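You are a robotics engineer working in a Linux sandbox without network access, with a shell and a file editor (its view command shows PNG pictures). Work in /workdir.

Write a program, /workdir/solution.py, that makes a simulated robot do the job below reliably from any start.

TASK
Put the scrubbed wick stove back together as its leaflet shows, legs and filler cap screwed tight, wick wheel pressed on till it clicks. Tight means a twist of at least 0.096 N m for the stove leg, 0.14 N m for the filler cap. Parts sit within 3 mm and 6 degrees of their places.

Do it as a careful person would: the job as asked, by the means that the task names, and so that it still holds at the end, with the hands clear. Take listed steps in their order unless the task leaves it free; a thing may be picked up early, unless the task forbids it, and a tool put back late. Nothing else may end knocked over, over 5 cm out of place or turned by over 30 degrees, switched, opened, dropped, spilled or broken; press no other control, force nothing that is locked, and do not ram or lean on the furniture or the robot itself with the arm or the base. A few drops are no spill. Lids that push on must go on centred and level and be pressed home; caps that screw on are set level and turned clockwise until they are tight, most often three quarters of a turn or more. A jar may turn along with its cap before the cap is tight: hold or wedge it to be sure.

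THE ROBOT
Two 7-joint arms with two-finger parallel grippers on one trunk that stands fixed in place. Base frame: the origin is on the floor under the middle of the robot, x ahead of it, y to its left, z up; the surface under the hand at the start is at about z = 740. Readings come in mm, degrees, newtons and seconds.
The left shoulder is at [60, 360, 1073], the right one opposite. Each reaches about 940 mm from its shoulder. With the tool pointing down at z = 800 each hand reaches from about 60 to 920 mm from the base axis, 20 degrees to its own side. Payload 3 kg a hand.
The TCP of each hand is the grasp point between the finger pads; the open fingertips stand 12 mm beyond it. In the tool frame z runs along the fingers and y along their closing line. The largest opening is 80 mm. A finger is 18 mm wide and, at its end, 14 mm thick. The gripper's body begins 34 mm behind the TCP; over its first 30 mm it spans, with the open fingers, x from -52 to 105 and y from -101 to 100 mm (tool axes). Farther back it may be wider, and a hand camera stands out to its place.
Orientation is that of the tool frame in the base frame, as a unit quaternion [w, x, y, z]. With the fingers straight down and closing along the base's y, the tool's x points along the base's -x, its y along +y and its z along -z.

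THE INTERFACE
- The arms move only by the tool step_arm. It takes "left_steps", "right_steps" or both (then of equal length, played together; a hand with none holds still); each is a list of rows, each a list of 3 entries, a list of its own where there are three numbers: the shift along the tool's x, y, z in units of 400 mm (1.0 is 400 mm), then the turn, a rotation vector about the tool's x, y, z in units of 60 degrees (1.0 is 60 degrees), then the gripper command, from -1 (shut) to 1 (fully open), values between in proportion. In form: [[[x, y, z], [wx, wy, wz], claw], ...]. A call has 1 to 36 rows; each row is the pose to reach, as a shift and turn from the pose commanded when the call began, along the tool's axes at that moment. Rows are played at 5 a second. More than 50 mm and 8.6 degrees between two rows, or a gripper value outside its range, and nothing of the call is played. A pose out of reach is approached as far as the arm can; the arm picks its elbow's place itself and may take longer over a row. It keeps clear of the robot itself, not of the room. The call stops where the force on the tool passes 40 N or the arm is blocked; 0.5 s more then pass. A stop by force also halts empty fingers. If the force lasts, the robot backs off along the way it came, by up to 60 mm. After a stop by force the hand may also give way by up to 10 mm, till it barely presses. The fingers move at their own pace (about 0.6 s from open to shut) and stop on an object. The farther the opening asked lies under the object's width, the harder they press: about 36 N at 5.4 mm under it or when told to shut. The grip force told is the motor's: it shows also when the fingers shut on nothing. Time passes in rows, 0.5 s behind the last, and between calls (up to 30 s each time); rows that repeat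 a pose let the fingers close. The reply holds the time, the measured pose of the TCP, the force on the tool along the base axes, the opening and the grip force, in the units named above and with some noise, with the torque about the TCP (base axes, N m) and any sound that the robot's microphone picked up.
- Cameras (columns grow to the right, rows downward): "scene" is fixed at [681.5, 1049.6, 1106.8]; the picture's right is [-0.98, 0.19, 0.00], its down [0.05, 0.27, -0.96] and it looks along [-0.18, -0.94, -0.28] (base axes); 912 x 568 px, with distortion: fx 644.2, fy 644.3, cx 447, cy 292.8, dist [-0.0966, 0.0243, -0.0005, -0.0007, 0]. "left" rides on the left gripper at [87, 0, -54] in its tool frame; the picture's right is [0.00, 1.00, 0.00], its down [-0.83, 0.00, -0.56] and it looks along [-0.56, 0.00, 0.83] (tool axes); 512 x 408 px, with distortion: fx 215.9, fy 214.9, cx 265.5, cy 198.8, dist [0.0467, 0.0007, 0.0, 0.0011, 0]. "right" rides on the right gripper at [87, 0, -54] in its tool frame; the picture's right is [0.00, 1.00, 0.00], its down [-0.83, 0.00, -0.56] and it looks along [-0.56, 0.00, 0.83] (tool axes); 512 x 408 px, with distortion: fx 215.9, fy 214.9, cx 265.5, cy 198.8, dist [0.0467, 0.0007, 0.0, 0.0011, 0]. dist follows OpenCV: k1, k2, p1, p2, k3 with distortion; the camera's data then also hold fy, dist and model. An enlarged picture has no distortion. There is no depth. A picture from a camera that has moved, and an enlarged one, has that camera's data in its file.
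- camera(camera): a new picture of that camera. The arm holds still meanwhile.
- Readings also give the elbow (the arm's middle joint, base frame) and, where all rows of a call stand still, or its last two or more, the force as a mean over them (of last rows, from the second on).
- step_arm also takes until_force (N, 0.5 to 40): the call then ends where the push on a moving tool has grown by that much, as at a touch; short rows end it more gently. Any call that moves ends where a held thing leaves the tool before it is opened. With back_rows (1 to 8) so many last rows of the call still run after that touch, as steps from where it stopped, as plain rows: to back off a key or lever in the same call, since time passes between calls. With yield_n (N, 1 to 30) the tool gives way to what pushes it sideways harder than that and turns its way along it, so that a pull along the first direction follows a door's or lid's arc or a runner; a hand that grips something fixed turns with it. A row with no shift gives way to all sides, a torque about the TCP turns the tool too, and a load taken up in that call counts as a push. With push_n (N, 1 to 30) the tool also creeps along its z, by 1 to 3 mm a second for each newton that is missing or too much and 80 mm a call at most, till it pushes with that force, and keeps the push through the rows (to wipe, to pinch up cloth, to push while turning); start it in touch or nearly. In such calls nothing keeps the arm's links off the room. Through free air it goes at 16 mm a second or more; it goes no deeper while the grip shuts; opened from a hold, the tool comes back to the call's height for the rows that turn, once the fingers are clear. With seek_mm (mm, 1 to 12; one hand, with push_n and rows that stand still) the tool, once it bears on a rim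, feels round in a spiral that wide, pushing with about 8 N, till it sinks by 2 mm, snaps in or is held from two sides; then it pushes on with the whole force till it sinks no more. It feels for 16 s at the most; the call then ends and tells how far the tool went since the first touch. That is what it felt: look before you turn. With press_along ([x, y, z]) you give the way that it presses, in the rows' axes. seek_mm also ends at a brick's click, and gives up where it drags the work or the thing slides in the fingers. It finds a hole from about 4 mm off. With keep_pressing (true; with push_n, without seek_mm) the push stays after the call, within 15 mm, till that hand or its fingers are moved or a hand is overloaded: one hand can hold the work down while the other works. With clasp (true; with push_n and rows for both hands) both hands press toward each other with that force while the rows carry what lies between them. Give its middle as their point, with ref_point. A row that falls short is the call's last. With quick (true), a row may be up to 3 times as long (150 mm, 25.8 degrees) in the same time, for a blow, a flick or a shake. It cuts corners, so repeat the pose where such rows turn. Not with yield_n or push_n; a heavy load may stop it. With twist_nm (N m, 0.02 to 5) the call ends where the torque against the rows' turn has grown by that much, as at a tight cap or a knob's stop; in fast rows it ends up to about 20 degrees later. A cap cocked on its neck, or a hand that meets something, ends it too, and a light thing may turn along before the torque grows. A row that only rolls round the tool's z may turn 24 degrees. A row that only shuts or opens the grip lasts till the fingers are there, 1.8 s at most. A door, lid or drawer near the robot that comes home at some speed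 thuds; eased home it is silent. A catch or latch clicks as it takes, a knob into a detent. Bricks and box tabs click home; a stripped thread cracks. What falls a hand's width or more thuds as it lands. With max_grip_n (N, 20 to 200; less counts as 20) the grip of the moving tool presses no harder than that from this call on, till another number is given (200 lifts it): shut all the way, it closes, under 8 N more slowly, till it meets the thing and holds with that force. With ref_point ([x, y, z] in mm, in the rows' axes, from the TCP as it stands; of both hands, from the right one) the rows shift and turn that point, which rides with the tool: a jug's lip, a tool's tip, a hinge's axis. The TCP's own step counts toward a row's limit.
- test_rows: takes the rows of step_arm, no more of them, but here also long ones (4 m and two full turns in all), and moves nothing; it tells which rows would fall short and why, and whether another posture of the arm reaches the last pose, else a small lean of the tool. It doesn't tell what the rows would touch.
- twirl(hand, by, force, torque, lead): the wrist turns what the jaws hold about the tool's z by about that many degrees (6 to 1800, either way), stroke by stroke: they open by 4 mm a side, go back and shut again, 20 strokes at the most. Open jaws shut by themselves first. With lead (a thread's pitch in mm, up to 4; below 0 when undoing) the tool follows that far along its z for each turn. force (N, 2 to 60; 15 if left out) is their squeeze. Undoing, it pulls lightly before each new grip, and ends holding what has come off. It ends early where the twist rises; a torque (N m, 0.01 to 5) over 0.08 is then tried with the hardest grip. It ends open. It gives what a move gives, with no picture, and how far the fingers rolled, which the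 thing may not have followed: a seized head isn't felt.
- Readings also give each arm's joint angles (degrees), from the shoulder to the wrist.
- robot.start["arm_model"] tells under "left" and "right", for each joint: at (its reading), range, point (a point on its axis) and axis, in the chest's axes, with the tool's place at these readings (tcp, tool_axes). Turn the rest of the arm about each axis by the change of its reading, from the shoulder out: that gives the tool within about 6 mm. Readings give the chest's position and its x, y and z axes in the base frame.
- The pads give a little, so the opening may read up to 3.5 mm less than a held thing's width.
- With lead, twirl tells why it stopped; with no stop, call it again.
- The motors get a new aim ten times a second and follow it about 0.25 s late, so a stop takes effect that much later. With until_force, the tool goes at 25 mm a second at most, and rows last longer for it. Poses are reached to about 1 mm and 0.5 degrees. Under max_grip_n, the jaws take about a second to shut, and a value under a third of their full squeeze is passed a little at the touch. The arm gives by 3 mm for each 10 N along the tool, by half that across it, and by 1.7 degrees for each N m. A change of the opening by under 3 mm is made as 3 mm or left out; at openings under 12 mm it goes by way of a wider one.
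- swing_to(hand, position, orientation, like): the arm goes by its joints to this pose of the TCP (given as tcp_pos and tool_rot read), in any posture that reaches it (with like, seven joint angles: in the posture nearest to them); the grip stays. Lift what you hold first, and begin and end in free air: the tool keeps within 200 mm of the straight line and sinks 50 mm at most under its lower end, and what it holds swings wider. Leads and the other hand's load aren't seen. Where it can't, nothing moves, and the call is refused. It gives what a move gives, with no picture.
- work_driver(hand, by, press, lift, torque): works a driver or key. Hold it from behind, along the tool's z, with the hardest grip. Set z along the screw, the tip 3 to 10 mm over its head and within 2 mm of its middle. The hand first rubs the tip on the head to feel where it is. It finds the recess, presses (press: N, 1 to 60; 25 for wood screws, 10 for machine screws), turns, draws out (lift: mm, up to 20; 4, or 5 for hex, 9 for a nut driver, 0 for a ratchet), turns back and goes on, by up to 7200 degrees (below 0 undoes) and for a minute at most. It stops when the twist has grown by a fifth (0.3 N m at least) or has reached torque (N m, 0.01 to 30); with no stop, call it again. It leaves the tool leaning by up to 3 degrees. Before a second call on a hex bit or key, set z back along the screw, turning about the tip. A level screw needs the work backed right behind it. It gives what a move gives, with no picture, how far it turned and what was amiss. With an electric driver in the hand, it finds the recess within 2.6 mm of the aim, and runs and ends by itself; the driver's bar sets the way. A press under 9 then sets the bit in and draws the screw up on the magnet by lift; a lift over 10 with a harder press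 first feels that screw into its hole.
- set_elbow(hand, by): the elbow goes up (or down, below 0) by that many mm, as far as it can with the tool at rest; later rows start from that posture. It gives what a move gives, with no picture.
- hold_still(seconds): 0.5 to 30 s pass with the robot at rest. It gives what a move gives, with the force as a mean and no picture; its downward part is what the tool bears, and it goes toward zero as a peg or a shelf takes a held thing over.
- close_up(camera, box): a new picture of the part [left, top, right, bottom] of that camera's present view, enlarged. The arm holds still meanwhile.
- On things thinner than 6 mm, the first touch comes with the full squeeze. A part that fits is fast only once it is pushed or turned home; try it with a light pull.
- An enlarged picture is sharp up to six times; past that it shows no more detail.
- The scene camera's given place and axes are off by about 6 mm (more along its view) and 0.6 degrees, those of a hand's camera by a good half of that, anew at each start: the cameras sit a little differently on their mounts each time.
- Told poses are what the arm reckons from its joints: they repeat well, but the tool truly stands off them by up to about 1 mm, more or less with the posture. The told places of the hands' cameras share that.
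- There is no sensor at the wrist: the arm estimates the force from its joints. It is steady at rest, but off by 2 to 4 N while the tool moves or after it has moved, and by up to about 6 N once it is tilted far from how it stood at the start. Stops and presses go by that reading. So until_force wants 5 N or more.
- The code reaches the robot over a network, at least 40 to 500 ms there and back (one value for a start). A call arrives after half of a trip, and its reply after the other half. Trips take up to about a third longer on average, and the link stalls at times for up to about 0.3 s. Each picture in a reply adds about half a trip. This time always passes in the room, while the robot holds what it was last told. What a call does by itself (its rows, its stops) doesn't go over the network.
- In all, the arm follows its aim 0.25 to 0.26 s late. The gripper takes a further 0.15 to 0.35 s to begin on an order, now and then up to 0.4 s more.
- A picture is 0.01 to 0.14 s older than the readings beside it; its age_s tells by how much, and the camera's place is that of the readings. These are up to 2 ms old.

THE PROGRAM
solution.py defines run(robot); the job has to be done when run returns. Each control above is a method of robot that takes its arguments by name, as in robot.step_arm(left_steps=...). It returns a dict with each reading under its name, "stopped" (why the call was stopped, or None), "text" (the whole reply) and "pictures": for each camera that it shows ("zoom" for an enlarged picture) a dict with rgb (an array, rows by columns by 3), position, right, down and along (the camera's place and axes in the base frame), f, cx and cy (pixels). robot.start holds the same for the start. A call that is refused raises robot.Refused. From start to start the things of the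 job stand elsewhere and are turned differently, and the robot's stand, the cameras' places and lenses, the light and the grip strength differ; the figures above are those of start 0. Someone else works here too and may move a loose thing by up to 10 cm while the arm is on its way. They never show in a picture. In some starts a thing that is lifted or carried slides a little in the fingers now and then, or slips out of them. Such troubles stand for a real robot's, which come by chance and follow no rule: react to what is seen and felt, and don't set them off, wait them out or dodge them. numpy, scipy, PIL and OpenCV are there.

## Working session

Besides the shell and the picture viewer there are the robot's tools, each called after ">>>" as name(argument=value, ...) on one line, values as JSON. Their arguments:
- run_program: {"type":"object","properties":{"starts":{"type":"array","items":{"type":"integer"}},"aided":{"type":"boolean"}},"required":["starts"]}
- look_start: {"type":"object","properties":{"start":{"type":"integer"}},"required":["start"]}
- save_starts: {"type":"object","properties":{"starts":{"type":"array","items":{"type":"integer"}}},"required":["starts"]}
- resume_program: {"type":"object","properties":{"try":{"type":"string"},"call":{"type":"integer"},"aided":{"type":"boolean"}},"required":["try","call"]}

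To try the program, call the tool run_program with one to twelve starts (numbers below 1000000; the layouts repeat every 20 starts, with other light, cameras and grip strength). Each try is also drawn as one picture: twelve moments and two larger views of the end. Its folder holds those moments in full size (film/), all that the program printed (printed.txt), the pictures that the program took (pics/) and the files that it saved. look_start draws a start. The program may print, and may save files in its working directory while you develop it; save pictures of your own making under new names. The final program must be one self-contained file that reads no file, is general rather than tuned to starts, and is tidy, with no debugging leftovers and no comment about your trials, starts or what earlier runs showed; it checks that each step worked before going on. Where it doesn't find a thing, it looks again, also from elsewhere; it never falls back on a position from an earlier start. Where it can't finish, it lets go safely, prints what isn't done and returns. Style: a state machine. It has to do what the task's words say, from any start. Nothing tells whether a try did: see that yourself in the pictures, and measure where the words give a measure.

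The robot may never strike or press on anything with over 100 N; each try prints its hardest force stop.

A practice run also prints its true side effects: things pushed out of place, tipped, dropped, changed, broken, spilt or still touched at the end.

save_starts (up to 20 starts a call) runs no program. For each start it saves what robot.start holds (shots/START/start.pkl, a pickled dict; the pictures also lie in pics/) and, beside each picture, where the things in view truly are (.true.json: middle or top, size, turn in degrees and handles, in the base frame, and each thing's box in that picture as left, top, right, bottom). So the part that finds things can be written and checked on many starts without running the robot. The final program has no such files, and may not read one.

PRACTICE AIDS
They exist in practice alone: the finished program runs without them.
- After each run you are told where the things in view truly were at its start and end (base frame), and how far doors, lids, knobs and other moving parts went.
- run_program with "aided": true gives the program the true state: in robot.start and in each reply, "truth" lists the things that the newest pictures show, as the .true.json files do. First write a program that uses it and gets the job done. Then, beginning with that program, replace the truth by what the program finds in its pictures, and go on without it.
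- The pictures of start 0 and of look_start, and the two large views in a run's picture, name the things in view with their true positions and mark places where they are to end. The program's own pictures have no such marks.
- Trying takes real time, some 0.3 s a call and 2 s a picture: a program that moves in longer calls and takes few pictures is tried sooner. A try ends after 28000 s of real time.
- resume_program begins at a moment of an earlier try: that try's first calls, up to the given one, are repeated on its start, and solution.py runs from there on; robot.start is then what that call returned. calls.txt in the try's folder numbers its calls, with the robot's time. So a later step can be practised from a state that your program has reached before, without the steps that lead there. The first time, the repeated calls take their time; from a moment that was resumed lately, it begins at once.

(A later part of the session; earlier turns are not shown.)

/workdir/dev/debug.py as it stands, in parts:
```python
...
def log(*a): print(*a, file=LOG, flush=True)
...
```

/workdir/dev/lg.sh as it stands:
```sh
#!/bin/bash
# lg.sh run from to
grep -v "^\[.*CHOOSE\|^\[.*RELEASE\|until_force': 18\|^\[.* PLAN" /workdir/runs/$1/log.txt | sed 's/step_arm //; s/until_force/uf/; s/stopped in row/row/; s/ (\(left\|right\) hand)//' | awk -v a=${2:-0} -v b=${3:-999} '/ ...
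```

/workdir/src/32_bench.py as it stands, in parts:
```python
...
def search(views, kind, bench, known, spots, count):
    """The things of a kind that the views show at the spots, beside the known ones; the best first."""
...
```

```bash
cd /workdir && W=210 dev/lg.sh 018_start103 0 999 | head -230
```

```text
[0] #0 t0 r0 CALIBRATE 
    tank [455.05 -54.91 749.77] -0.04655387166786877
[1] #40 t58 r46 SURVEY 
    stove True [ 0.02 -0.07] yaw 0.02 support 0.90
    p plate [599, 264, 756] 0 l0.79; jacket [648, -220, 797] 0 l0.77; t stand [649, -468, 763] 7 l0.81;  trough [362, -291, 761] 0 l0.94;  sleeve [642, 84, 786] 0 l0.77;  sleeve [623, -52, 784] 0 l0.75; preader
[3] #70 t138 r340 LOCATE fuel strainer
    at [ 488.08 -503.82  750.92] by [-0.06  0.34  0.98] tilt 0.0 like 0.87 7s
    right cost 4.0 yaw 60>60 lean 0>0 home True -> PICK
[5] #75 t148 r348 PICK fuel strainer
    last look [-0.61 -0.48 -0.  ] width 21.1 joints [-10.  19.  -7. 145.   8.  16. -84.]
[6] #83 t171 r364 CARRY fuel strainer
    #86 in hand: shift [-0.23  0.09  0.39] turn [-0.2  0.1 -0. ] support 0.92
    stove True [-0.51  0.29] yaw -0.06 support 0.92
[7] #86 t181 r378 SEAT fuel strainer
    #89 in hand: shift [-0.35 -0.07  0.24] turn [ 0.24 -0.08 -0.  ] support 0.86
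    stove True [ 0.19 -0.33] yaw -0.19 support 0.93
    #91 {'uf': 7} p[371.7, -55.1, 829.2] F[-0.8, 0.9, 0.6] w20.8 
    left -0.5 side [0.14 0.62] F [-0.8  0.9  0.6]
[9] #93 t194 r392 VERIFY fuel strainer
    stove True [ 0.32 -0.06] yaw -0.50 support 0.99
    sits [-82.92   0.21  53.78] tilt 0.0 support 0.95 CHOOSE
[11] #98 t209 r405 LOCATE wick wheel
    #100 set_elbow {'hand': 'left', 'by': 11.75} p[417.8, 276.1, 936.8] F[-0.1, 0.8, -0.5] w79.9 
    at [325.29 278.1  752.79] by [0.03 0.96 0.55] tilt 91.6 like 0.75 11s
    #105 set_elbow {'hand': 'left', 'by': 8.62} p[450.3, 364.8, 1280.4] F[-0.8, 0.8, -1.8] w79.9 
    right cost 19.4 yaw -4>-20 lean 13>15 home False -> PICK
[13] #106 t232 r426 PICK wick wheel
    last look [-0.32  0.07 -0.  ] width 24.1 joints [ 64.  46.   5.  94. -27.  38.  93.]
[14] #114 t256 r447 CARRY wick wheel
    #117 in hand: shift [-0.69 -0.09  0.12] turn [ 0.01 -0.66 -0.  ] support 0.66
[15] #117 t270 r469 SEAT wick wheel
    #120 in hand: shift [-1.91  0.2   5.16] turn [ -0.56 -11.19   0.05] support 0.80
    #122 {'uf': 7} p[513.8, -254.7, 774.8] F[-0.3, 0.7, 0.8] w24.1 
    left 0.1 side [-0.15  0.73] F [-0.3  0.7  0.8]
[17] #124 t281 r484 LOCATE wick wheel
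    at [ 511.05 -254.32  759.62] by [ 1.05 -0.32 -3.45] tilt 0.0 like 0.96 8s
    right cost 4.1 yaw 150>110 lean 0>0 home True -> PICK
[19] #129 t290 r494 PICK wick wheel
    last look [ 0.48 -0.27 -0.  ] width 25.1 joints [   3.   20.    8.  143.   -9.   17. -131.]
[20] #137 t312 r511 CARRY wick wheel
    #140 in hand: shift [0.19 0.21 0.4 ] turn [-0.12  2.36 -0.  ] support 1.00
    stove True [-0.27  0.26] yaw -0.10 support 0.99
[21] #140 t320 r523 SEAT wick wheel
    #143 in hand: shift [-0.12  0.08  0.16] turn [ 0.07  0.4  -0.  ] support 1.00
    stove True [ 0.   -0.13] yaw -0.07 support 1.00
    #145 {'uf': 7} p[497.5, -128.2, 824.6] F[-0.1, -0.1, 1.1] w25.1 row 7: touch
    left -0.9 side [ 0.36 -0.01] F [-0.1 -0.1  1.1]
[22] #145 t328 r536 FASTEN wick wheel
    #146 {'uf': 30} p[496.9, -127.8, 819.7] F[-1.2, -0.7, 1.7] w24.4 heard: snap | row 18: touch
    left -5.5 side [0.66 0.79] F [-0.3 -0.2 -0.3]
[24] #148 t337 r565 VERIFY wick wheel
    stove True [ 0.38 -0.01] yaw -0.18 support 1.00
    sits [ 42.2  -72.67  54.96] tilt 0.0 support 0.93 CHOOSE
[26] #152 t345 r572 LOCATE filler cap
    #156 set_elbow {'hand': 'right', 'by': 7.84} p[450.7, -513.3, 944.5] F[-0.5, 0.5, 1.1] w79.5 
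    at [ 342.85 -509.41  756.8 ] by [-0.28  0.81  1.61] tilt 22.5 like 0.85 11s
    #158 test_rows right hand would fall short: row 11, 12, 13, 14, 15, 16, 17, 18, 19, 20, 21, 22, 23, 24, 25, 26, 27, 28, 29, 30 (row 11: joint 2, 7 at its end (1 is a
    #159 test_rows right hand would fall short: row 9, 10, 11, 12, 13, 14, 15, 16, 17, 18, 19, 20, 21 (row 9: joint 2, 7 at its end (1 is at the shoulder); short by 4.0 
    #160 test_rows right hand would fall short: row 11, 12, 13, 14, 15, 16, 17, 18, 19, 20, 21, 22, 23, 24, 25, 26, 27, 28 (row 11: joint 2, 7 at its end (1 is at the sh
    #161 test_rows right hand would fall short: row 11, 12, 13, 14, 15, 16, 17, 18, 19, 20, 21, 22, 23, 24, 25, 26, 27, 28 (row 11: joint 2, 7 at its end (1 is at the sh
    right cost 17.1 yaw 88>-0 lean 7>15 home False -> PICK
[28] #162 t360 r592 PICK filler cap
    last look [ 0.32 -1.45 -0.  ] width 30.4 joints [ -25.    8.    0.  164.   32.   13. -144.]
[29] #172 t397 r619 CARRY filler cap
    #174 set_elbow {'hand': 'right', 'by': 10.29} p[509.9, -294.1, 1169.7] F[0.0, 0.5, 0.1] w30.4 
    #178 in hand: shift [0.13 0.13 0.76] turn [-0.21  1.97 -0.  ] support 1.00
[30] #178 t423 r663 SEAT filler cap
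    #181 in hand: shift [-0.44 -0.02  0.44] turn [-0.06  0.14 -0.  ] support 0.99
    #183 {'uf': 7} p[509.0, -295.1, 773.0] F[0.0, 1.3, 0.2] w30.4 
    left 0.2 side [-0.64 -1.13] F [0.  1.3 0.2]
[32] #185 t434 r677 LOCATE filler cap
    at [ 510.11 -295.08  761.77] by [ 0.11 -1.08 -0.5 ] tilt 0.0 like 0.97 7s
    right cost 5.8 yaw 30>30 lean 0>0 home True -> PICK
[34] #190 t443 r684 PICK filler cap
    last look [-0.73 -0.    0.  ] width 30.7 joints [-29.  23.  31. 143. -36.  20.   5.]
[35] #198 t466 r704 CARRY filler cap
    #200 set_elbow {'hand': 'right', 'by': 21.95} p[372.5, -55.3, 940.1] F[0.5, 1.1, -0.4] w30.7 
    #202 in hand: shift [ 0.32 -0.    0.65] turn [ 0.31  0.97 -0.  ] support 0.98
    stove True [-0.57  0.37] yaw -0.16 support 0.96
[36] #202 t476 r723 SEAT filler cap
    #205 in hand: shift [-0.52  0.06  0.34] turn [-0.01 -0.17 -0.  ] support 0.98
    stove True [-0.03 -0.08] yaw -0.23 support 0.99
    #207 {'uf': 7} p[370.6, -55.7, 830.9] F[-0.2, 0.0, 0.4] w30.7 row 10: touch
    left 0.0 side [-0.22 -0.81] F [-0.2  0.   0.4]
[37] #207 t484 r739 FASTEN filler cap
    #208 twirl {'hand': 'right', 'by': 1440, 'force': 15, 'torque': 0.2, 'lead': 2} p[370.8, -56.3, 827.8] F[-0.7, -0.1, 0.5] w47.9 fingers rolled: 701.0 | strokes: 6 | stopped: the twist at the wrist rose to t
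    left -3.1 side [-0.76 -1.23] F [-0.7 -0.1  0.5]
[39] #209 t548 r931 VERIFY filler cap
    stove True [-1.02 -0.7 ] yaw 0.16 support 0.88
    sits [-82.58  -0.35  57.55] tilt 0.0 support 0.94 CHOOSE
    #215 set_elbow {'hand': 'right', 'by': 8.1} p[449.5, -474.2, 1281.6] F[-0.7, -0.5, 1.4] w47.9 
[41] #215 t564 r943 LOCATE wick holder
    at [321.77 218.05 745.86] by [ 4.4  -0.32 -0.29] tilt 89.7 like 0.79 10s
[44] #219 t574 r954 LOCATE wick holder
    at [325.62 120.24 759.77] by [-0.04 -1.05  0.89] tilt 0.0 like 0.95 8s
    left cost 4.3 yaw -43>-40 lean 15>15 home True -> PICK
[46] #224 t583 r967 PICK wick holder
    last look [-0.08  0.73 -0.  ] width 10.9 joints [  9.  13.  30. 153. -14.  32.   9.]
[47] #232 t607 r984 CARRY wick holder
    #234 set_elbow {'hand': 'left', 'by': 11.4} p[484.6, -36.7, 954.4] F[0.7, 1.5, -0.3] w10.9 
    #236 in hand: shift [-0.44  0.07 -0.07] turn [ 0.59 -0.15  0.  ] support 0.93
    stove True [0.25 0.09] yaw 0.18 support 0.96
[48] #236 t617 r997 SEAT wick holder
    #239 in hand: shift [ 0.1  -0.02  0.11] turn [0.3  0.17 0.  ] support 0.95
    stove True [-0.36  0.3 ] yaw 0.12 support 0.96
    #241 {'uf': 7} p[484.6, -36.1, 840.7] F[0.6, 1.4, 1.0] w10.9 
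    left 0.2 side [0.11 0.26] F [0.6 1.4 1. ]
[50] #243 t630 r1018 VERIFY wick holder
    stove True [-0.1   0.01] yaw 0.09 support 0.97
    sits [32.43 18.31 51.03] tilt 0.0 support 0.91 CHOOSE
[52] #247 t638 r1025 LOCATE wick holder
    at [372.89 123.74 769.77] by [0.91 0.3  0.41] tilt 0.0 like 0.96 8s
    left cost 3.8 yaw -50>-50 lean 0>0 home True -> PICK
[54] #253 t647 r1038 PICK wick holder
    #255 set_elbow {'hand': 'left', 'by': 8.01} p[372.8, 123.8, 932.8] F[1.2, 1.3, 0.5] w21.4 
    last look [-0.04 -0.21 -0.  ] width 10.9 joints [ 28.  11.   8. 156.  -8.  13.  -7.]
[55] #262 t672 r1058 CARRY wick holder
    #265 in hand: shift [-0.58  0.01 -0.05] turn [ 0.2  -0.58 -0.  ] support 0.87
    stove True [ 0.13 -0.2 ] yaw 0.13 support 0.92
[56] #265 t680 r1068 SEAT wick holder
    #268 in hand: shift [ 0.21  0.07 -0.06] turn [ 0.18  0.34 -0.  ] support 0.88
    stove True [ 0.34 -0.21] yaw 0.12 support 0.97
    #270 {'uf': 7} p[485.5, -73.3, 836.0] F[0.0, 0.6, 0.3] w10.9 
    left 0.1 side [0.34 0.36] F [0.  0.6 0.3]
[58] #272 t692 r1083 VERIFY wick holder
    #276 set_elbow {'hand': 'left', 'by': 8.52} p[489.6, -75.1, 949.6] F[-0.3, 0.7, 0.9] w23.8 
    stove True [-0.49  0.21] yaw 0.23 support 0.95
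    sits [ 32.51 -18.61  51.21] tilt 0.0 support 0.92 CHOOSE
[60] #277 t702 r1089 LOCATE wick holder
    #281 set_elbow {'hand': 'left', 'by': 18.14} p[356.9, 184.3, 937.6] F[-0.2, 1.0, -0.1] w79.9 
    at [353.08 166.63 769.77] by [ 1.21 -0.15  0.56] tilt 0.0 like 0.91 8s
    right cost 4.7 yaw 49>50 lean 0>0 home True -> PICK
[62] #285 t721 r1105 PICK wick holder
    #287 set_elbow {'hand': 'right', 'by': 20.07} p[353.0, 168.6, 935.6] F[-0.7, 1.2, -1.0] w21.8 
    last look [-0.66 -0.82 -0.  ] width 10.9 joints [ 58.  33.   2. 115.  -3.  32.  13.]
[63] #294 t745 r1125 CARRY wick holder
    #297 in hand: shift [-0.53 -0.15 -0.04] turn [ 0.62 -0.59  0.  ] support 0.83
    stove True [0.13 0.02] yaw 0.32 support 0.98
[64] #297 t753 r1134 SEAT wick holder
    #300 in hand: shift [ 0.02 -0.04 -0.07] turn [0.14 0.26 0.  ] support 0.92
    stove True [-0.15  0.08] yaw 0.24 support 0.97
    #302 {'uf': 7} p[452.8, -18.3, 837.7] F[-0.1, 0.1, -0.2] w10.9 
    left -0.5 side [-0.65 -0.09] F [-0.1  0.1 -0.2]
[66] #304 t765 r1151 VERIFY wick holder
    stove True [ 0.18 -0.33] yaw 0.32 support 0.91
    sits [-0.3  37.25 50.98] tilt 0.0 support 0.93 CHOOSE
[68] #309 t781 r1162 LOCATE wick holder
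    at [364.62 223.58 769.77] by [ 0.31 -0.48 -0.37] tilt 0.0 like 0.84 6s
    left cost 10.4 yaw -85>-60 lean 30>30 home True -> PICK
[70] #314 t790 r1171 PICK wick holder
    last look [ 0.21 -0.23 -0.  ] width 10.9 joints [ 14.  10.  18. 153. -40.  44. -18.]
[71] #322 t812 r1189 CARRY wick holder
    #324 set_elbow {'hand': 'left', 'by': 9.56} p[421.9, -37.2, 955.4] F[0.0, 1.5, 0.1] w10.9 
    #326 in hand: shift [-0.    0.22  0.19] turn [-0.05  0.04 -0.  ] support 0.93
    stove True [0.08 0.42] yaw 0.18 support 0.94
[72] #326 t822 r1200 SEAT wick holder
    #329 in hand: shift [-0.13  0.01  0.2 ] turn [0.27 0.15 0.  ] support 1.00
    stove True [ 0.33 -0.42] yaw 0.10 support 0.93
    #331 {'uf': 7} p[421.3, -37.7, 841.9] F[0.9, 1.4, 1.0] w10.9 
    left -0.0 side [-0.63 -0.22] F [0.9 1.4 1. ]
[74] #333 t835 r1216 VERIFY wick holder
    stove True [-0.82  0.19] yaw 0.22 support 0.95
    sits [-32.15  18.09  50.93] tilt 0.0 support 0.90 CHOOSE
[76] #337 t843 r1224 LOCATE wick holder
    at [357.86 397.05 759.77] by [-0.22 -0.62 -0.23] tilt 0.0 like 0.98 8s
    #342 test_rows left hand would fall short: row 15, 16, 17, 18, 19, 20 (row 15: the arm would meet the robot's body; short by 4.0 mm and 40.0 degrees; another posture
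    left cost 7.7 yaw -97>-100 lean 15>15 home True -> PICK
[78] #343 t852 r1237 PICK wick holder
    last look [-0.16 -0.56 -0.  ] width 10.6 joints [  13.    4.  -18.  166.   50.   21. -151.]
[79] #351 t874 r1253 CARRY wick holder
    #354 in hand: shift [-0.38  0.2  -0.07] turn [-0.   -0.03 -0.  ] support 0.86
    stove True [ 0.35 -0.13] yaw 0.13 support 0.96
[80] #354 t884 r1267 SEAT wick holder
    #357 in hand: shift [ 0.11  0.03 -0.05] turn [ 0.09  0.26 -0.  ] support 0.93
    stove True [ 0.27 -0.38] yaw 0.16 support 0.94
    #359 {'uf': 7} p[453.7, -92.2, 839.9] F[-1.3, 0.0, -0.1] w10.6 
    left -0.7 side [-0.06 -0.26] F [-1.3  0.  -0.1]
[82] #361 t897 r1284 VERIFY wick holder
    stove True [-0.54  0.71] yaw 0.50 support 0.92
    sits [ -0.05 -37.42  51.14] tilt 0.0 support 0.92 CHOOSE
[84] #365 t906 r1292 LOCATE wick holder
    at [321.93 218.48 745.91] by [0.15 0.42 0.05] tilt 89.5 like 0.77 8s
    #371 set_elbow {'hand': 'left', 'by': 16.91} p[450.1, 366.3, 1279.7] F[0.6, 0.2, 1.3] w79.5 
    right cost 16.9 yaw 4>-0 lean 0>0 home False -> PICK
[86] #372 t923 r1306 PICK wick holder
    #374 set_elbow {'hand': 'right', 'by': 18.55} p[320.7, 218.1, 931.5] F[-1.0, -0.5, -0.7] w20.8 
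    last look [-0.82 -0.5  -0.  ] width 10.6 joints [ 61.  40.   5. 107.  -7.  33.  67.]
[87] #381 t947 r1327 CARRY wick holder
    #384 in hand: shift [ 1.18  0.23 -0.43] turn [-0.22  2.39  0.  ] support 0.68
[88] #384 t961 r1345 SEAT wick holder
    #387 in hand: shift [ 0.89 -0.03  0.74] turn [ 0.03 -1.45 -0.  ] support 0.75
    #389 {'uf': 7} p[490.6, -384.0, 764.0] F[0.7, 0.3, 0.3] w10.6 
    left -0.6 side [-0.22  0.28] F [0.7 0.3 0.3]
[90] #391 t972 r1357 LOCATE wick holder
    at [ 487.68 -384.11  756.25] by [-2.32 -0.11 -0.01] tilt 88.4 like 0.96 7s
    right cost 13.7 yaw 0>-0 lean 17>15 home False -> PICK
[92] #396 t981 r1366 PICK wick holder
    last look [-0.28  0.15 -0.  ] width 10.6 joints [ 28.  23. -29. 138.  18.  40. -16.]
[93] #404 t1007 r1382 CARRY wick holder
    #407 in hand: shift [0.06 0.07 0.04] turn [ 0.05 -0.15 -0.  ] support 0.86
[94] #407 t1016 r1393 SEAT wick holder
    #410 in hand: shift [-0.08 -0.01  0.1 ] turn [ 0.16  0.03 -0.  ] support 0.86
    #412 {'uf': 7} p[489.5, -384.1, 765.8] F[-0.1, -0.2, -0.3] w10.6 
    left 0.3 side [0.19 0.18] F [-0.1 -0.2 -0.3]
[96] #414 t1028 r1404 LOCATE wick holder
    #416 set_elbow {'hand': 'right', 'by': 7.62} p[450.4, -380.7, 950.3] F[-0.4, 0.4, -0.8] w79.5 
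    at [ 490.16 -384.05  755.92] by [ 0.16 -0.05 -0.34] tilt 89.5 like 0.95 9s
    right cost 13.7 yaw 0>-0 lean 16>15 home False -> PICK
[98] #420 t1038 r1415 PICK wick holder
    last look [-0.18  0.23 -0.  ] width 10.6 joints [  9.  20. -11. 139.   5.  37.  -7.]
[99] #428 t1063 r1435 CARRY wick holder
    #431 in hand: shift [-0.35  0.24  0.22] turn [-0.4   0.54  0.  ] support 0.80
[100] #431 t1073 r1447 SEAT wick holder
    #434 in hand: shift [-0.08 -0.09  0.13] turn [ 0.23  0.13 -0.  ] support 0.86
    #436 {'uf': 7} p[488.7, -383.4, 766.1] F[-0.7, -0.1, -0.7] w10.6 
    left 0.1 side [-0.21  0.69] F [-0.7 -0.1 -0.7]
[102] #438 t1084 r1458 LOCATE wick holder
    at [ 489.95 -383.85  755.85] by [-0.05  0.15 -0.42] tilt 89.7 like 0.98 8s
    right cost 13.7 yaw 0>0 lean 15>15 home False -> PICK
[104] #443 t1093 r1468 PICK wick holder
    last look [-0.32  0.51 -0.  ] width 10.6 joints [ 16.  21. -17. 139.   9.  37. -10.]
[105] #451 t1118 r1491 CARRY wick holder
    #454 in hand: shift [-0.42  0.14  0.37] turn [-0.28  0.88  0.  ] support 0.82
[106] #454 t1128 r1503 SEAT wick holder
    #457 in hand: shift [ 0.06 -0.09  0.06] turn [ 0.27  0.05 -0.  ] support 0.75
    #459 {'uf': 7} p[488.4, -384.2, 766.2] F[-0.4, 0.2, -1.1] w10.6 
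    left -0.0 side [-0.18 -0.3 ] F [-0.4  0.2 -1.1]
[108] #461 t1139 r1514 LOCATE wick holder
    at [ 490.33 -384.35  756.23] by [ 0.33 -0.35 -0.04] tilt 88.5 like 0.97 8s
    right cost 13.6 yaw -0>-0 lean 17>15 home False -> PICK
```

```bash
cd /workdir && W=250 dev/lg.sh 018_start103 108 999 | head -150
```

```text
[108] #461 t1139 r1514 LOCATE wick holder
    at [ 490.33 -384.35  756.23] by [ 0.33 -0.35 -0.04] tilt 88.5 like 0.97 8s
    right cost 13.6 yaw -0>-0 lean 17>15 home False -> PICK
[110] #466 t1148 r1525 PICK wick holder
  !!!! the wick holder has moved
[111] #469 t1163 r1536 RECOVER wick holder
    #471 {'uf': 25} p[489.0, -384.7, 851.1] F[-0.1, -0.1, -1.5] w27.7 
[112] #471 t1170 r1540 SURVEY 
    #477 set_elbow {'hand': 'right', 'by': 15.37} p[416.1, -392.7, 1080.4] F[-0.1, -0.1, -1.5] w79.9 
    #488 set_elbow {'hand': 'right', 'by': 7.79} p[447.6, -473.9, 1281.3] F[-0.3, 0.1, 1.1] w79.9 
    #494 set_elbow {'hand': 'left', 'by': 8.2} p[421.3, 285.3, 1090.2] F[1.0, 0.1, 0.6] w79.5 
    stove True [ 0.06 -0.01] yaw 0.25 support 0.84
    p plate [599, 265, 757] 0 l0.86; jacket [648, -220, 798] 0 l0.79; t stand [649, -468, 763] 7 l0.82;  trough [362, -291, 760] 0 l0.89;  sleeve [643, 84, 786] 0 l0.74;  sleeve [624, -52, 784] 0 l0.59; preader [416, -504, 758] 22 l0.86; leg [395, 25
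[114] #504 t1255 r1671 LOCATE wick holder
    at [ 490.67 -298.39  755.81] by [ 0.25 -0.    0.08] tilt 89.9 like 0.96 9s
    right cost 13.8 yaw -0>-0 lean 15>15 home False -> PICK
[116] #509 t1264 r1683 PICK wick holder
    last look [-0.02  0.24  0.  ] width 10.6 joints [ 15.  20.  -7. 140.   8.  36.   2.]
[117] #517 t1290 r1701 CARRY wick holder
    #520 in hand: shift [-0.11  0.33  0.16] turn [ 0.09  0.37 -0.  ] support 0.97
[118] #520 t1300 r1714 SEAT wick holder
    #523 in hand: shift [-0.06  0.03  0.06] turn [ 0.15  0.16 -0.  ] support 0.95
    #525 {'uf': 7} p[509.3, -294.0, 765.1] F[0.2, 0.0, -1.3] w10.6 
    left 0.4 side [-0.31  0.19] F [ 0.2  0.  -1.3]
[120] #527 t1311 r1725 LOCATE wick holder
    at [ 519.78 -291.98  756.25] by [-0.22  2.02 -0.02] tilt 88.4 like 0.96 7s
    #533 test_rows left hand would fall short: row 20, 21, 22, 23, 24, 25, 26, 27, 28 (row 20: the arm is stretched; short by 32.0 mm and 274.0 degrees; another posture 
    left cost 19.1 yaw -179>-80 lean 43>45 home True -> PICK
[122] #535 t1326 r1740 PICK wick holder
    #537 set_elbow {'hand': 'left', 'by': 6.08} p[501.8, -292.8, 952.7] F[0.3, 0.5, 0.1] w22.1 
    last look [-0.5  -0.48  0.  ] width 10.2 joints [ 60.  60.   1.  72. -63.  44. -72.]
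[123] #544 t1354 r1754 CARRY wick holder
    #546 set_elbow {'hand': 'left', 'by': 57.18} p[418.7, -64.4, 960.3] F[0.4, -1.8, -0.3] w10.2 
    #548 in hand: shift [ 4.66  0.2  -5.78] turn [-0.39 15.39 -0.07] support 0.81
    stove True [ 0.06 -0.6 ] yaw 0.06 support 0.97
[124] #548 t1367 r1766 SEAT wick holder
    #550 {'uf': 12} p[419.7, -62.4, 862.1] F[0.3, -2.7, -0.8] w10.2 stops so far: 1, the hardest at 94 N | row 6: the force on the tool passed its limit at 94 N (the readings are from after the stop)
  !!!! the left hand met something
[125] #550 t1372 r1772 RECOVER wick holder
    #551 {} p[419.4, -62.7, 861.9] F[0.2, -2.0, -1.1] w16.2 stops so far: 1, the hardest at 94 N
    #552 {'uf': 25} p[419.4, -62.6, 922.1] F[-0.4, -1.4, -1.9] w16.2 stops so far: 1, the hardest at 94 N
[126] #552 t1378 r1779 SURVEY 
    #553 {} p[501.1, -23.5, 1089.1] F[0.7, 0.3, 0.5] w79.9 stops so far: 1, the hardest at 94 N
    #554 set_elbow {'hand': 'left', 'by': 15.8} p[500.6, -24.3, 1089.7] F[0.2, -0.4, 0.2] w79.9 stops so far: 1, the hardest at 94 N
    #556 {} p[521.4, 146.2, 1090.2] F[1.0, 0.4, 0.4] w79.9 stops so far: 1, the hardest at 94 N
    #558 {} p[502.0, 315.7, 1089.4] F[0.3, -0.2, 0.4] w79.9 stops so far: 1, the hardest at 94 N
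    #560 {} p[530.9, 435.7, 1090.2] F[-0.1, -0.6, 0.1] w79.9 stops so far: 1, the hardest at 94 N
    #562 {} p[641.0, 284.8, 1089.7] F[0.0, 1.1, -0.1] w79.9 stops so far: 1, the hardest at 94 N
    #564 {} p[641.1, 96.3, 1089.1] F[0.1, 1.7, 0.6] w79.9 stops so far: 1, the hardest at 94 N
    #566 {} p[641.5, -85.1, 1089.2] F[0.3, 0.2, -0.3] w79.9 stops so far: 1, the hardest at 94 N
    #568 {} p[448.9, 366.4, 1278.0] F[0.3, -0.3, 0.9] w79.9 stops so far: 1, the hardest at 94 N
    #569 {} p[494.4, -82.5, 1080.6] F[0.3, -0.1, -1.0] w79.5 stops so far: 1, the hardest at 94 N
    #571 {} p[514.8, -253.9, 1080.6] F[0.5, 0.4, -0.6] w79.5 stops so far: 1, the hardest at 94 N
    #573 {} p[495.4, -423.2, 1079.7] F[-0.6, 0.0, -0.5] w79.5 stops so far: 1, the hardest at 94 N
    #575 {} p[526.6, -532.0, 1170.6] F[0.0, -0.1, -1.2] w79.5 stops so far: 1, the hardest at 94 N
    #576 {'uf': 12} p[525.7, -532.7, 1079.8] F[0.5, 0.3, -0.2] w79.5 stops so far: 1, the hardest at 94 N
    #578 {} p[635.4, -392.8, 1170.9] F[0.1, -0.3, -0.8] w79.5 stops so far: 1, the hardest at 94 N
    #579 {'uf': 12} p[635.6, -393.3, 1080.2] F[-0.8, -0.6, 0.0] w79.5 stops so far: 1, the hardest at 94 N
    #581 {} p[635.5, -202.7, 1080.5] F[0.2, 0.6, -0.5] w79.5 stops so far: 1, the hardest at 94 N
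    #583 {} p[634.7, -23.1, 1079.7] F[0.1, -0.2, -1.3] w79.5 stops so far: 1, the hardest at 94 N
    stove True [0.24 0.33] yaw 0.39 support 0.81
    #585 {} p[431.4, -153.6, 1081.2] F[0.7, -2.1, 0.3] w79.5 stops so far: 1, the hardest at 94 N
    #587 {} p[450.6, -323.3, 1080.0] F[0.0, 1.4, -1.6] w79.5 stops so far: 1, the hardest at 94 N
    #589 {} p[429.1, -493.1, 1080.8] F[0.7, 0.8, -0.5] w79.5 stops so far: 1, the hardest at 94 N
    #591 {} p[461.8, -532.6, 1169.3] F[0.3, -0.5, -1.6] w79.5 stops so far: 1, the hardest at 94 N
    #592 {'uf': 12} p[460.1, -533.4, 1081.0] F[0.2, -0.7, -0.6] w79.5 stops so far: 1, the hardest at 94 N
    #594 {} p[571.0, -462.3, 1169.4] F[0.1, 0.1, -0.5] w79.5 stops so far: 1, the hardest at 94 N
    #595 {'uf': 12} p[570.5, -464.0, 1080.9] F[-0.3, 0.1, -1.2] w79.5 stops so far: 1, the hardest at 94 N
    #597 {} p[571.4, -273.0, 1081.0] F[-0.5, 1.1, -0.5] w79.5 stops so far: 1, the hardest at 94 N
    #599 {} p[569.6, -92.7, 1080.1] F[-0.4, -0.7, -0.8] w79.5 stops so far: 1, the hardest at 94 N
    #601 {} p[449.5, -474.8, 1280.3] F[0.1, 0.2, -0.7] w79.5 stops so far: 1, the hardest at 94 N
    #602 {} p[436.9, 44.9, 1089.2] F[-0.2, 0.9, 0.9] w79.9 stops so far: 1, the hardest at 94 N
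    #604 {} p[455.6, 216.0, 1089.2] F[0.6, -1.0, 1.2] w79.9 stops so far: 1, the hardest at 94 N
    #606 {} p[435.4, 386.1, 1089.3] F[0.7, -1.2, 1.2] w79.9 stops so far: 1, the hardest at 94 N
    #608 {} p[466.6, 505.5, 1089.8] F[0.8, -0.3, 0.4] w79.9 stops so far: 1, the hardest at 94 N
    #610 {} p[575.0, 353.7, 1088.6] F[0.6, 0.9, 1.1] w79.9 stops so far: 1, the hardest at 94 N
    #612 {} p[576.2, 165.9, 1090.1] F[-0.4, 1.2, 0.4] w79.9 stops so far: 1, the hardest at 94 N
    #614 {} p[576.2, -13.8, 1090.3] F[0.3, -0.4, 0.5] w79.9 stops so far: 1, the hardest at 94 N
    stove True [-0.03 -0.  ] yaw 0.43 support 0.81
    p plate [599, 264, 756] 0 l0.85; jacket [648, -220, 797] 0 l0.79; t stand [649, -468, 763] 7 l0.82;  trough [362, -291, 760] 0 l0.92;  sleeve [643, 84, 785] 0 l0.72;  sleeve [624, -53, 784] 0 l0.70; preader [416, -504, 758] 21 l0.84; leg [395, 25
[128] #615 t1521 r2023 LOCATE wick holder
    #616 {} p[405.5, -45.5, 934.5] F[0.2, 1.0, 1.0] w79.9 stops so far: 1, the hardest at 94 N
    #618 {} p[412.9, -45.2, 936.0] F[0.1, -0.2, 0.7] w79.9 stops so far: 1, the hardest at 94 N
    at [408.55 -45.55 807.76] by [-0.32  0.27  1.09] tilt 90.8 like 0.83 26s
  !!!! no way to take the wick holder
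[130] #619 t1560 r2049 RECOVER wick holder
    #620 {} p[412.8, -45.1, 935.8] F[0.2, -0.1, 0.6] w79.9 stops so far: 1, the hardest at 94 N
    #621 {'uf': 25} p[412.1, -45.5, 995.7] F[-0.4, 0.8, 0.0] w79.9 stops so far: 1, the hardest at 94 N
[131] #621 t1568 r2054 SURVEY 
    #622 {} p[456.0, 16.2, 1089.8] F[0.3, 0.3, 0.3] w79.9 stops so far: 1, the hardest at 94 N
    #624 {} p[476.4, 185.4, 1089.0] F[0.5, -0.7, 0.6] w79.9 stops so far: 1, the hardest at 94 N
    #626 {} p[456.9, 355.6, 1089.3] F[-0.6, -0.4, 0.5] w79.9 stops so far: 1, the hardest at 94 N
    #628 {} p[486.6, 475.4, 1089.6] F[-0.4, -0.5, 1.0] w79.9 stops so far: 1, the hardest at 94 N
    #630 {} p[595.5, 324.2, 1089.4] F[-0.1, 0.0, 1.3] w79.9 stops so far: 1, the hardest at 94 N
    #632 {} p[595.8, 135.4, 1089.2] F[0.2, 0.3, 1.0] w79.9 stops so far: 1, the hardest at 94 N
    #634 {} p[595.8, -43.7, 1089.9] F[-0.3, 0.6, 0.8] w79.9 stops so far: 1, the hardest at 94 N
    #636 {} p[450.0, 366.2, 1278.8] F[-0.8, 0.8, 0.2] w79.9 stops so far: 1, the hardest at 94 N
    #637 {} p[451.0, -122.5, 1080.1] F[-0.1, -0.3, -1.7] w79.5 stops so far: 1, the hardest at 94 N
    #639 {} p[470.2, -293.1, 1081.4] F[-0.4, 0.7, -0.5] w79.5 stops so far: 1, the hardest at 94 N
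    #641 {} p[451.2, -463.5, 1081.5] F[0.6, 0.1, -0.3] w79.5 stops so far: 1, the hardest at 94 N
    #643 {} p[480.7, -532.6, 1170.3] F[0.2, 0.0, -0.7] w79.5 stops so far: 1, the hardest at 94 N
    #644 {'uf': 12} p[480.6, -532.7, 1079.8] F[0.4, -0.2, -1.1] w79.5 stops so far: 1, the hardest at 94 N
    #646 {} p[590.5, -433.0, 1170.4] F[0.1, 0.1, -0.7] w79.5 stops so far: 1, the hardest at 94 N
    #647 {'uf': 12} p[590.8, -433.3, 1080.8] F[0.2, -0.6, 0.2] w79.5 stops so far: 1, the hardest at 94 N
    #649 {} p[590.8, -242.3, 1081.1] F[-0.1, 1.2, -0.3] w79.5 stops so far: 1, the hardest at 94 N
    #651 {} p[590.6, -63.7, 1080.2] F[0.2, 0.4, 0.0] w79.5 stops so far: 1, the hardest at 94 N
    stove True [0.05 0.11] yaw 0.42 support 0.80
    #653 {} p[415.7, -53.0, 1080.7] F[0.3, 0.0, -0.3] w79.5 stops so far: 1, the hardest at 94 N
    #655 {} p[435.1, -222.9, 1081.2] F[-0.1, 0.9, -0.3] w79.5 stops so far: 1, the hardest at 94 N
    #657 {} p[414.7, -394.0, 1080.3] F[0.3, 0.4, -0.8] w79.5 stops so far: 1, the hardest at 94 N
    #659 {} p[446.8, -512.6, 1081.0] F[0.7, 1.1, -1.4] w79.5 stops so far: 1, the hardest at 94 N
    #660 set_elbow {'hand': 'right', 'by': 7.78} p[447.1, -512.2, 1081.0] F[-1.0, 0.2, 0.6] w79.5 stops so far: 1, the hardest at 94 N
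    #662 {} p[555.3, -362.4, 1079.4] F[0.0, -0.1, -0.3] w79.5 stops so far: 1, the hardest at 94 N
    #664 {} p[555.8, -173.3, 1081.1] F[0.3, -0.9, -0.9] w79.5 stops so far: 1, the hardest at 94 N
    #666 {} p[556.4, 6.7, 1081.2] F[0.3, 0.3, -0.4] w79.5 stops so far: 1, the hardest at 94 N
    #668 {} p[449.5, -475.7, 1277.9] F[0.7, 0.3, -0.1] w79.5 stops so far: 1, the hardest at 94 N
    #669 {} p[420.0, -55.1, 1088.9] F[-0.1, 1.5, 0.9] w79.9 stops so far: 1, the hardest at 94 N
    #671 {} p[441.7, 116.9, 1089.3] F[-0.6, -0.7, 0.4] w79.9 stops so far: 1, the hardest at 94 N
    #673 {} p[421.1, 285.2, 1090.4] F[1.0, -0.2, 0.3] w79.9 stops so far: 1, the hardest at 94 N
    #675 {} p[451.7, 405.1, 1090.0] F[0.6, -0.5, 0.8] w79.9 stops so far: 1, the hardest at 94 N
    #677 {} p[560.7, 256.0, 1089.2] F[-0.1, -0.2, 0.9] w79.9 stops so far: 1, the hardest at 94 N
    #679 {} p[561.9, 66.1, 1089.9] F[-1.3, 1.2, 1.5] w79.9 stops so far: 1, the hardest at 94 N
    #681 {} p[560.3, -114.4, 1088.9] F[-0.2, 0.0, 0.8] w79.9 stops so far: 1, the hardest at 94 N
    stove True [-0.04 -0.04] yaw 0.34 support 0.82
    p plate [599, 265, 757] 0 l0.88; jacket [648, -220, 798] 0 l0.78; t stand [649, -467, 764] 7 l0.82;  trough [362, -291, 760] 0 l0.91;  sleeve [643, 84, 785] 0 l0.74;  sleeve [624, -52, 784] 0 l0.60; preader [416, -503, 758] 22 l0.85; leg [394, 25
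[133] #682 t1703 r2319 LOCATE wick holder
    #683 {} p[405.2, -44.8, 935.6] F[-0.4, 0.9, 0.9] w79.9 stops so far: 1, the hardest at 94 N
    #685 {} p[411.8, -43.5, 935.7] F[-0.1, 1.2, 1.0] w79.9 stops so far: 1, the hardest at 94 N
    at [408.7  -45.65 807.95] by [ 0.22 -0.36  0.94] tilt 90.0 like 0.80 30s
  !!!! no way to take the wick holder
[135] #686 t1743 r2350 RECOVER wick holder
    #687 {} p[411.8, -43.6, 935.7] F[0.1, 1.2, 1.0] w79.9 stops so far: 1, the hardest at 94 N
    #688 {'uf': 25} p[411.8, -43.8, 995.3] F[0.9, 0.5, 0.8] w79.9 stops so far: 1, the hardest at 94 N
[136] #688 t1751 r2356 SURVEY 
    #689 {} p[500.8, -24.1, 1090.3] F[-0.4, -0.1, 0.2] w79.9 stops so far: 1, the hardest at 94 N
    #691 {} p[521.1, 146.0, 1088.6] F[0.6, 1.4, 0.7] w79.9 stops so far: 1, the hardest at 94 N
    #693 {} p[500.4, 314.9, 1090.2] F[-0.1, 0.8, 0.1] w79.9 stops so far: 1, the hardest at 94 N
    #695 {} p[531.1, 436.0, 1089.9] F[-0.4, -0.2, 1.0] w79.9 stops so far: 1, the hardest at 94 N
    #697 {} p[640.8, 284.5, 1089.3] F[-0.7, -0.2, 0.3] w79.9 stops so far: 1, the hardest at 94 N
    #699 {} p[640.6, 95.8, 1090.4] F[-0.3, 1.2, 0.7] w79.9 stops so far: 1, the hardest at 94 N
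    #701 {} p[642.8, -84.6, 1090.0] F[0.5, 0.0, 1.1] w79.9 stops so far: 1, the hardest at 94 N
    #703 {} p[449.5, 365.6, 1279.9] F[-0.1, 0.6, 0.7] w79.9 stops so far: 1, the hardest at 94 N
    #704 set_elbow {'hand': 'left', 'by': 7.31} p[450.1, 365.1, 1279.2] F[-0.5, 0.1, 1.5] w79.9 stops so far: 1, the hardest at 94 N
    #705 {} p[493.4, -82.8, 1079.9] F[0.0, 0.6, -1.4] w79.5 stops so far: 1, the hardest at 94 N
    #707 {} p[516.7, -253.7, 1080.8] F[-0.4, 0.5, 0.0] w79.5 stops so far: 1, the hardest at 94 N
    #709 {} p[495.4, -422.6, 1080.6] F[-0.7, 1.1, -0.4] w79.5 stops so far: 1, the hardest at 94 N
    #711 {} p[525.9, -533.8, 1170.3] F[1.2, -0.6, 0.0] w79.5 stops so far: 1, the hardest at 94 N
    #712 {'uf': 12} p[526.5, -532.6, 1080.6] F[0.3, -0.2, -0.3] w79.5 stops so far: 1, the hardest at 94 N
    #714 {} p[633.7, -392.1, 1170.2] F[0.2, 0.3, -0.8] w79.5 stops so far: 1, the hardest at 94 N
    #715 {'uf': 12} p[635.4, -392.8, 1081.2] F[-0.5, -0.5, -0.1] w79.5 stops so far: 1, the hardest at 94 N
```

```bash
cd /workdir && grep -n "tilt [6-9][0-9]\|tilt 1[0-9][0-9]" -A2 runs/01[5-8]*/log.txt | grep -v "PLAN\|^--" | grep "at \[\|cost" | cut -c1-170 | head -70; grep -h "cost" runs/018*/log.txt | grep -v "lean 0>0" | awk '{print $6,$7,$8,$9}' | sort | uniq -c | sort -k1nr | head -40
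```

```text
runs/016_start0/log.txt:27:    at [423.04 249.53 751.39] by [ 0.49 -0.44 -0.03] tilt 86.9 like 0.71 8s
runs/016_start0/log.txt:243:    at [607.79 288.18 755.36] by [  7.79 -17.82 -15.47] tilt 89.7 like 0.83 7s
runs/016_start0/log.txt:297:    at [608.67 288.4  755.16] by [ 1.4   0.22 -1.42] tilt 87.8 like 0.66 10s
runs/016_start0/log.txt:330:    at [607.42 287.85 754.38] by [ 0.03  0.08 -0.64] tilt 90.6 like 0.75 10s
runs/018_start100/log.txt:30:    at [424.03 249.58 753.12] by [0.98 0.05 0.88] tilt 88.5 like 0.84 9s
runs/018_start103/log.txt:29:    at [325.29 278.1  752.79] by [0.03 0.96 0.55] tilt 91.6 like 0.75 11s
runs/018_start103/log.txt:112:    at [321.77 218.05 745.86] by [ 4.4  -0.32 -0.29] tilt 89.7 like 0.79 10s
runs/018_start103/log.txt:223:    at [321.93 218.48 745.91] by [0.15 0.42 0.05] tilt 89.5 like 0.77 8s
runs/018_start103/log.txt:239:    at [ 487.68 -384.11  756.25] by [-2.32 -0.11 -0.01] tilt 88.4 like 0.96 7s
runs/018_start103/log.txt-241-    right cost 13.7 yaw 0>-0 lean 17>15 home False -> PICK
runs/018_start103/log.txt:254:    at [ 490.16 -384.05  755.92] by [ 0.16 -0.05 -0.34] tilt 89.5 like 0.95 9s
runs/018_start103/log.txt-256-    right cost 13.7 yaw 0>-0 lean 16>15 home False -> PICK
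runs/018_start103/log.txt:268:    at [ 489.95 -383.85  755.85] by [-0.05  0.15 -0.42] tilt 89.7 like 0.98 8s
runs/018_start103/log.txt-270-    right cost 13.7 yaw 0>0 lean 15>15 home False -> PICK
runs/018_start103/log.txt:282:    at [ 490.33 -384.35  756.23] by [ 0.33 -0.35 -0.04] tilt 88.5 like 0.97 8s
runs/018_start103/log.txt-284-    right cost 13.6 yaw -0>-0 lean 17>15 home False -> PICK
runs/018_start103/log.txt:297:    at [ 490.67 -298.39  755.81] by [ 0.25 -0.    0.08] tilt 89.9 like 0.96 9s
runs/018_start103/log.txt-299-    right cost 13.8 yaw -0>-0 lean 15>15 home False -> PICK
runs/018_start103/log.txt:311:    at [ 519.78 -291.98  756.25] by [-0.22  2.02 -0.02] tilt 88.4 like 0.96 7s
runs/018_start103/log.txt:372:    at [408.55 -45.55 807.76] by [-0.32  0.27  1.09] tilt 90.8 like 0.83 26s
runs/018_start103/log.txt:419:    at [408.7  -45.65 807.95] by [ 0.22 -0.36  0.94] tilt 90.0 like 0.80 30s
runs/018_start103/log.txt:469:    at [408.44 -45.52 807.54] by [-0.23  0.08  0.98] tilt 90.9 like 0.83 28s
runs/018_start105/log.txt:31:    at [470.79 173.35 753.15] by [-0.2  -0.41  0.62] tilt 89.5 like 0.84 7s
runs/018_start105/log.txt-33-    right cost 15.5 yaw 179>120 lean 45>45 home True -> PICK
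runs/018_start107/log.txt:77:    at [366.46 148.34 745.72] by [ 0.58 -0.2   0.88] tilt 90.6 like 0.95 11s
runs/018_start107/log.txt:196:    at [366.6  148.72 745.84] by [0.14 0.38 0.13] tilt 91.1 like 0.95 9s
runs/018_start107/log.txt-198-    left cost 17.3 yaw -180>-80 lean 46>45 home True -> PICK
runs/018_start108/log.txt:77:    at [441.84 410.45 746.59] by [ 0.43  0.28 -3.96] tilt 86.9 like 0.74 9s
runs/018_start108/log.txt-79-    left cost 11.6 yaw 94>-170 lean 42>45 home True -> PICK
runs/018_start108/log.txt:220:    at [523.48 -52.02 808.22] by [-0.97 -0.96  1.09] tilt 90.2 like 0.95 11s
runs/018_start108/log.txt:232:    at [524.08 -52.18 808.38] by [-0.49 -1.04  1.25] tilt 94.0 like 0.84 25s
runs/018_start108/log.txt:244:    at [523.64 -51.97 808.38] by [-0.96 -0.87  1.79] tilt 89.7 like 0.93 23s
runs/018_start108/log.txt:256:    at [523.56 -52.   808.65] by [-0.91 -0.77  1.78] tilt 89.9 like 0.93 31s
runs/018_start108/log.txt:267:    at [523.66 -52.04 808.18] by [-0.88 -0.86  1.84] tilt 90.7 like 0.92 27s
     16 lean 15>15 home True
      6 lean 30>30 home True
      2 lean 15>15 home False
      2 lean 17>15 home False
      1 lean 13>15 home False
      1 lean 16>15 home False
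      1 lean 23>0 home True
      1 lean 28>60 home True
      1 lean 31>60 home True
      1 lean 42>45 home True
      1 lean 43>45 home True
      1 lean 45>45 home True
      1 lean 46>45 home True
      1 lean 49>60 home False
      1 lean 5>15 home True
      1 lean 60>60 home True
      1 lean 7>15 home False
```

```bash
cd /workdir && nproc && free -g | head -2 && python - <<'E'
import re,glob
for f in sorted(glob.glob('runs/01[78]*/log.txt')):
    st=''
    for l in open(f):
        if l.startswith('['): st=' '.join(l.split()[4:]); n=l.split()[0]
        m=re.search(r'in hand: shift \[(.*?)\] turn \[(.*?)\] support (.*)',l)
        if m:
            s=[float(x) for x in m[1].split()]; t=[float(x) for x in m[2].split()]
            if max(map(abs,s))>1.5 or max(map(abs,t))>2.5 or float(m[3])<0.66: print(f.split('/')[1],n,st,s,t,m[3])
E
cat /tmp/p9.py
```

```text
2
               total        used        free      shared  buff/cache   available
Mem:               3           0           3           0           0           3
017_start3 [24] SEAT leg [-0.24, 1.26, 0.11] [-0.47, -0.02, 0.0] 0.55
017_start3 [41] CARRY narrow sleeve [-0.78, 0.49, 1.54] [-0.32, 0.24, -0.0] 0.94
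017_start3 [47] CARRY narrow sleeve [-2.38, 0.72, -0.5] [-0.83, -1.67, -0.0] 0.96
017_start3 [55] CARRY wide sleeve [0.2, 0.47, 0.43] [0.03, 0.2, -0.04] 0.59
017_start3 [56] SEAT wide sleeve [-1.37, 0.4, 0.29] [-0.13, -0.48, -0.48] 0.61
017_start3 [87] CARRY pot stand [1.75, 0.5, 2.56] [-0.93, 0.08, 1.27] 0.60
017_start3 [88] SEAT pot stand [0.08, 0.35, 0.21] [-0.35, -0.36, 0.92] 0.49
017_start5 [14] CARRY leg [8.55, 1.01, -1.21] [-0.53, 3.33, -0.05] 0.69
017_start5 [23] CARRY leg [-0.94, -0.33, -0.32] [0.37, -0.28, -0.0] 0.61
017_start5 [24] SEAT leg [0.6, -0.2, -0.2] [0.13, 0.12, -0.0] 0.62
017_start5 [32] CARRY leg [1.38, -1.03, -0.42] [0.71, 0.68, -0.0] 0.65
017_start5 [33] SEAT leg [-0.25, 1.87, -0.15] [-0.72, -0.21, 0.0] 0.71
017_start8 [15] SEAT leg [-0.37, -1.53, 0.18] [0.67, -0.07, -0.0] 0.68
017_start8 [23] CARRY leg [-0.49, 0.5, 0.18] [-0.1, -0.23, -0.0] 0.63
017_start8 [24] SEAT leg [-0.6, -0.72, 0.16] [0.36, -0.13, 0.0] 0.62
017_start8 [32] CARRY leg [0.48, 0.54, 0.06] [-0.29, 0.16, -0.0] 0.60
017_start8 [33] SEAT leg [0.61, 0.27, 0.16] [-0.11, 0.29, 0.0] 0.65
017_start8 [59] CARRY jacket [33.36, 0.54, -0.22] [-0.29, 20.26, 0.11] 0.37
017_start8 [60] SEAT jacket [19.68, 0.5, 2.08] [-0.24, 9.87, 0.2] 0.52
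018_start100 [155] CARRY pot stand [0.0, 0.23, 1.4] [-0.84, 0.44, -0.65] 0.46
018_start100 [156] SEAT pot stand [0.18, -0.15, 0.09] [-0.07, 0.14, 0.0] 0.55
018_start101 [72] CARRY wick holder [-2.1, 0.08, 3.52] [-0.2, 0.01, -0.0] 0.95
018_start101 [123] CARRY wide sleeve [-1.71, -0.71, 0.73] [0.43, -0.28, 0.85] 0.73
018_start101 [124] SEAT wide sleeve [-0.03, -1.22, 8.84] [0.71, 0.02, 0.06] 0.74
018_start101 [149] CARRY top plate [-0.21, 0.1, 2.53] [-0.06, 0.51, -0.13] 0.68
018_start101 [178] CARRY pot stand [0.43, -0.09, 0.1] [0.06, -1.64, -0.45] 0.51
018_start101 [179] SEAT pot stand [-1.3, -0.01, 0.36] [0.09, -0.07, 0.83] 0.49
018_start103 [15] SEAT wick wheel [-1.91, 0.2, 5.16] [-0.56, -11.19, 0.05] 0.80
018_start103 [123] CARRY wick holder [4.66, 0.2, -5.78] [-0.39, 15.39, -0.07] 0.81
018_start105 [88] CARRY narrow sleeve [-0.47, 0.66, 1.68] [-0.74, -1.25, 0.0] 0.90
018_start105 [124] CARRY narrow sleeve [-0.97, 0.23, 1.88] [0.02, 0.44, -0.0] 0.94
018_start105 [132] CARRY wide sleeve [-0.45, 1.48, 2.41] [-1.07, 0.28, -0.18] 0.95
018_start105 [170] CARRY pot stand [2.21, 0.37, 2.06] [-0.76, 0.4, 1.81] 0.66
018_start107 [150] CARRY top plate [0.69, 0.02, 2.5] [-0.49, -0.08, 0.36] 0.76
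018_start107 [152] CARRY top plate [0.83, -0.02, 2.77] [-0.14, 1.78, 0.57] 0.64
018_start107 [166] CARRY pot stand [1.34, 0.27, 2.5] [-0.3, 0.53, 1.32] 0.46
018_start107 [167] SEAT pot stand [-0.11, 0.12, 0.71] [-0.89, -0.33, 0.47] 0.60
018_start108 [14] CARRY wick wheel [0.76, -0.45, 0.15] [0.44, 3.41, -0.0] 0.84
018_start108 [33] SEAT wick holder [8.74, 0.48, -7.87] [-0.78, 16.22, -0.14] 0.87
exec(open('/workdir/dev/lib.py').read())
ims=[]
for a in sys.argv[1:]:
    run,i=a.split(':'); i=int(i); R=Run(run); d0=R.snap(i); d=R.snap(i+1); v=R.views(i)[0]; th=d['th']
    im=overlay(v,[(th.shape,v.tool@d['move']['held'])])
    ims+=[v.rgb,im]; print(a,d0['move']['held'][:3,3],d['move']['held'][:3,3],lean_of(v.tool),v.tool[:3,3])
grid(ims,4,sc=.75)
```

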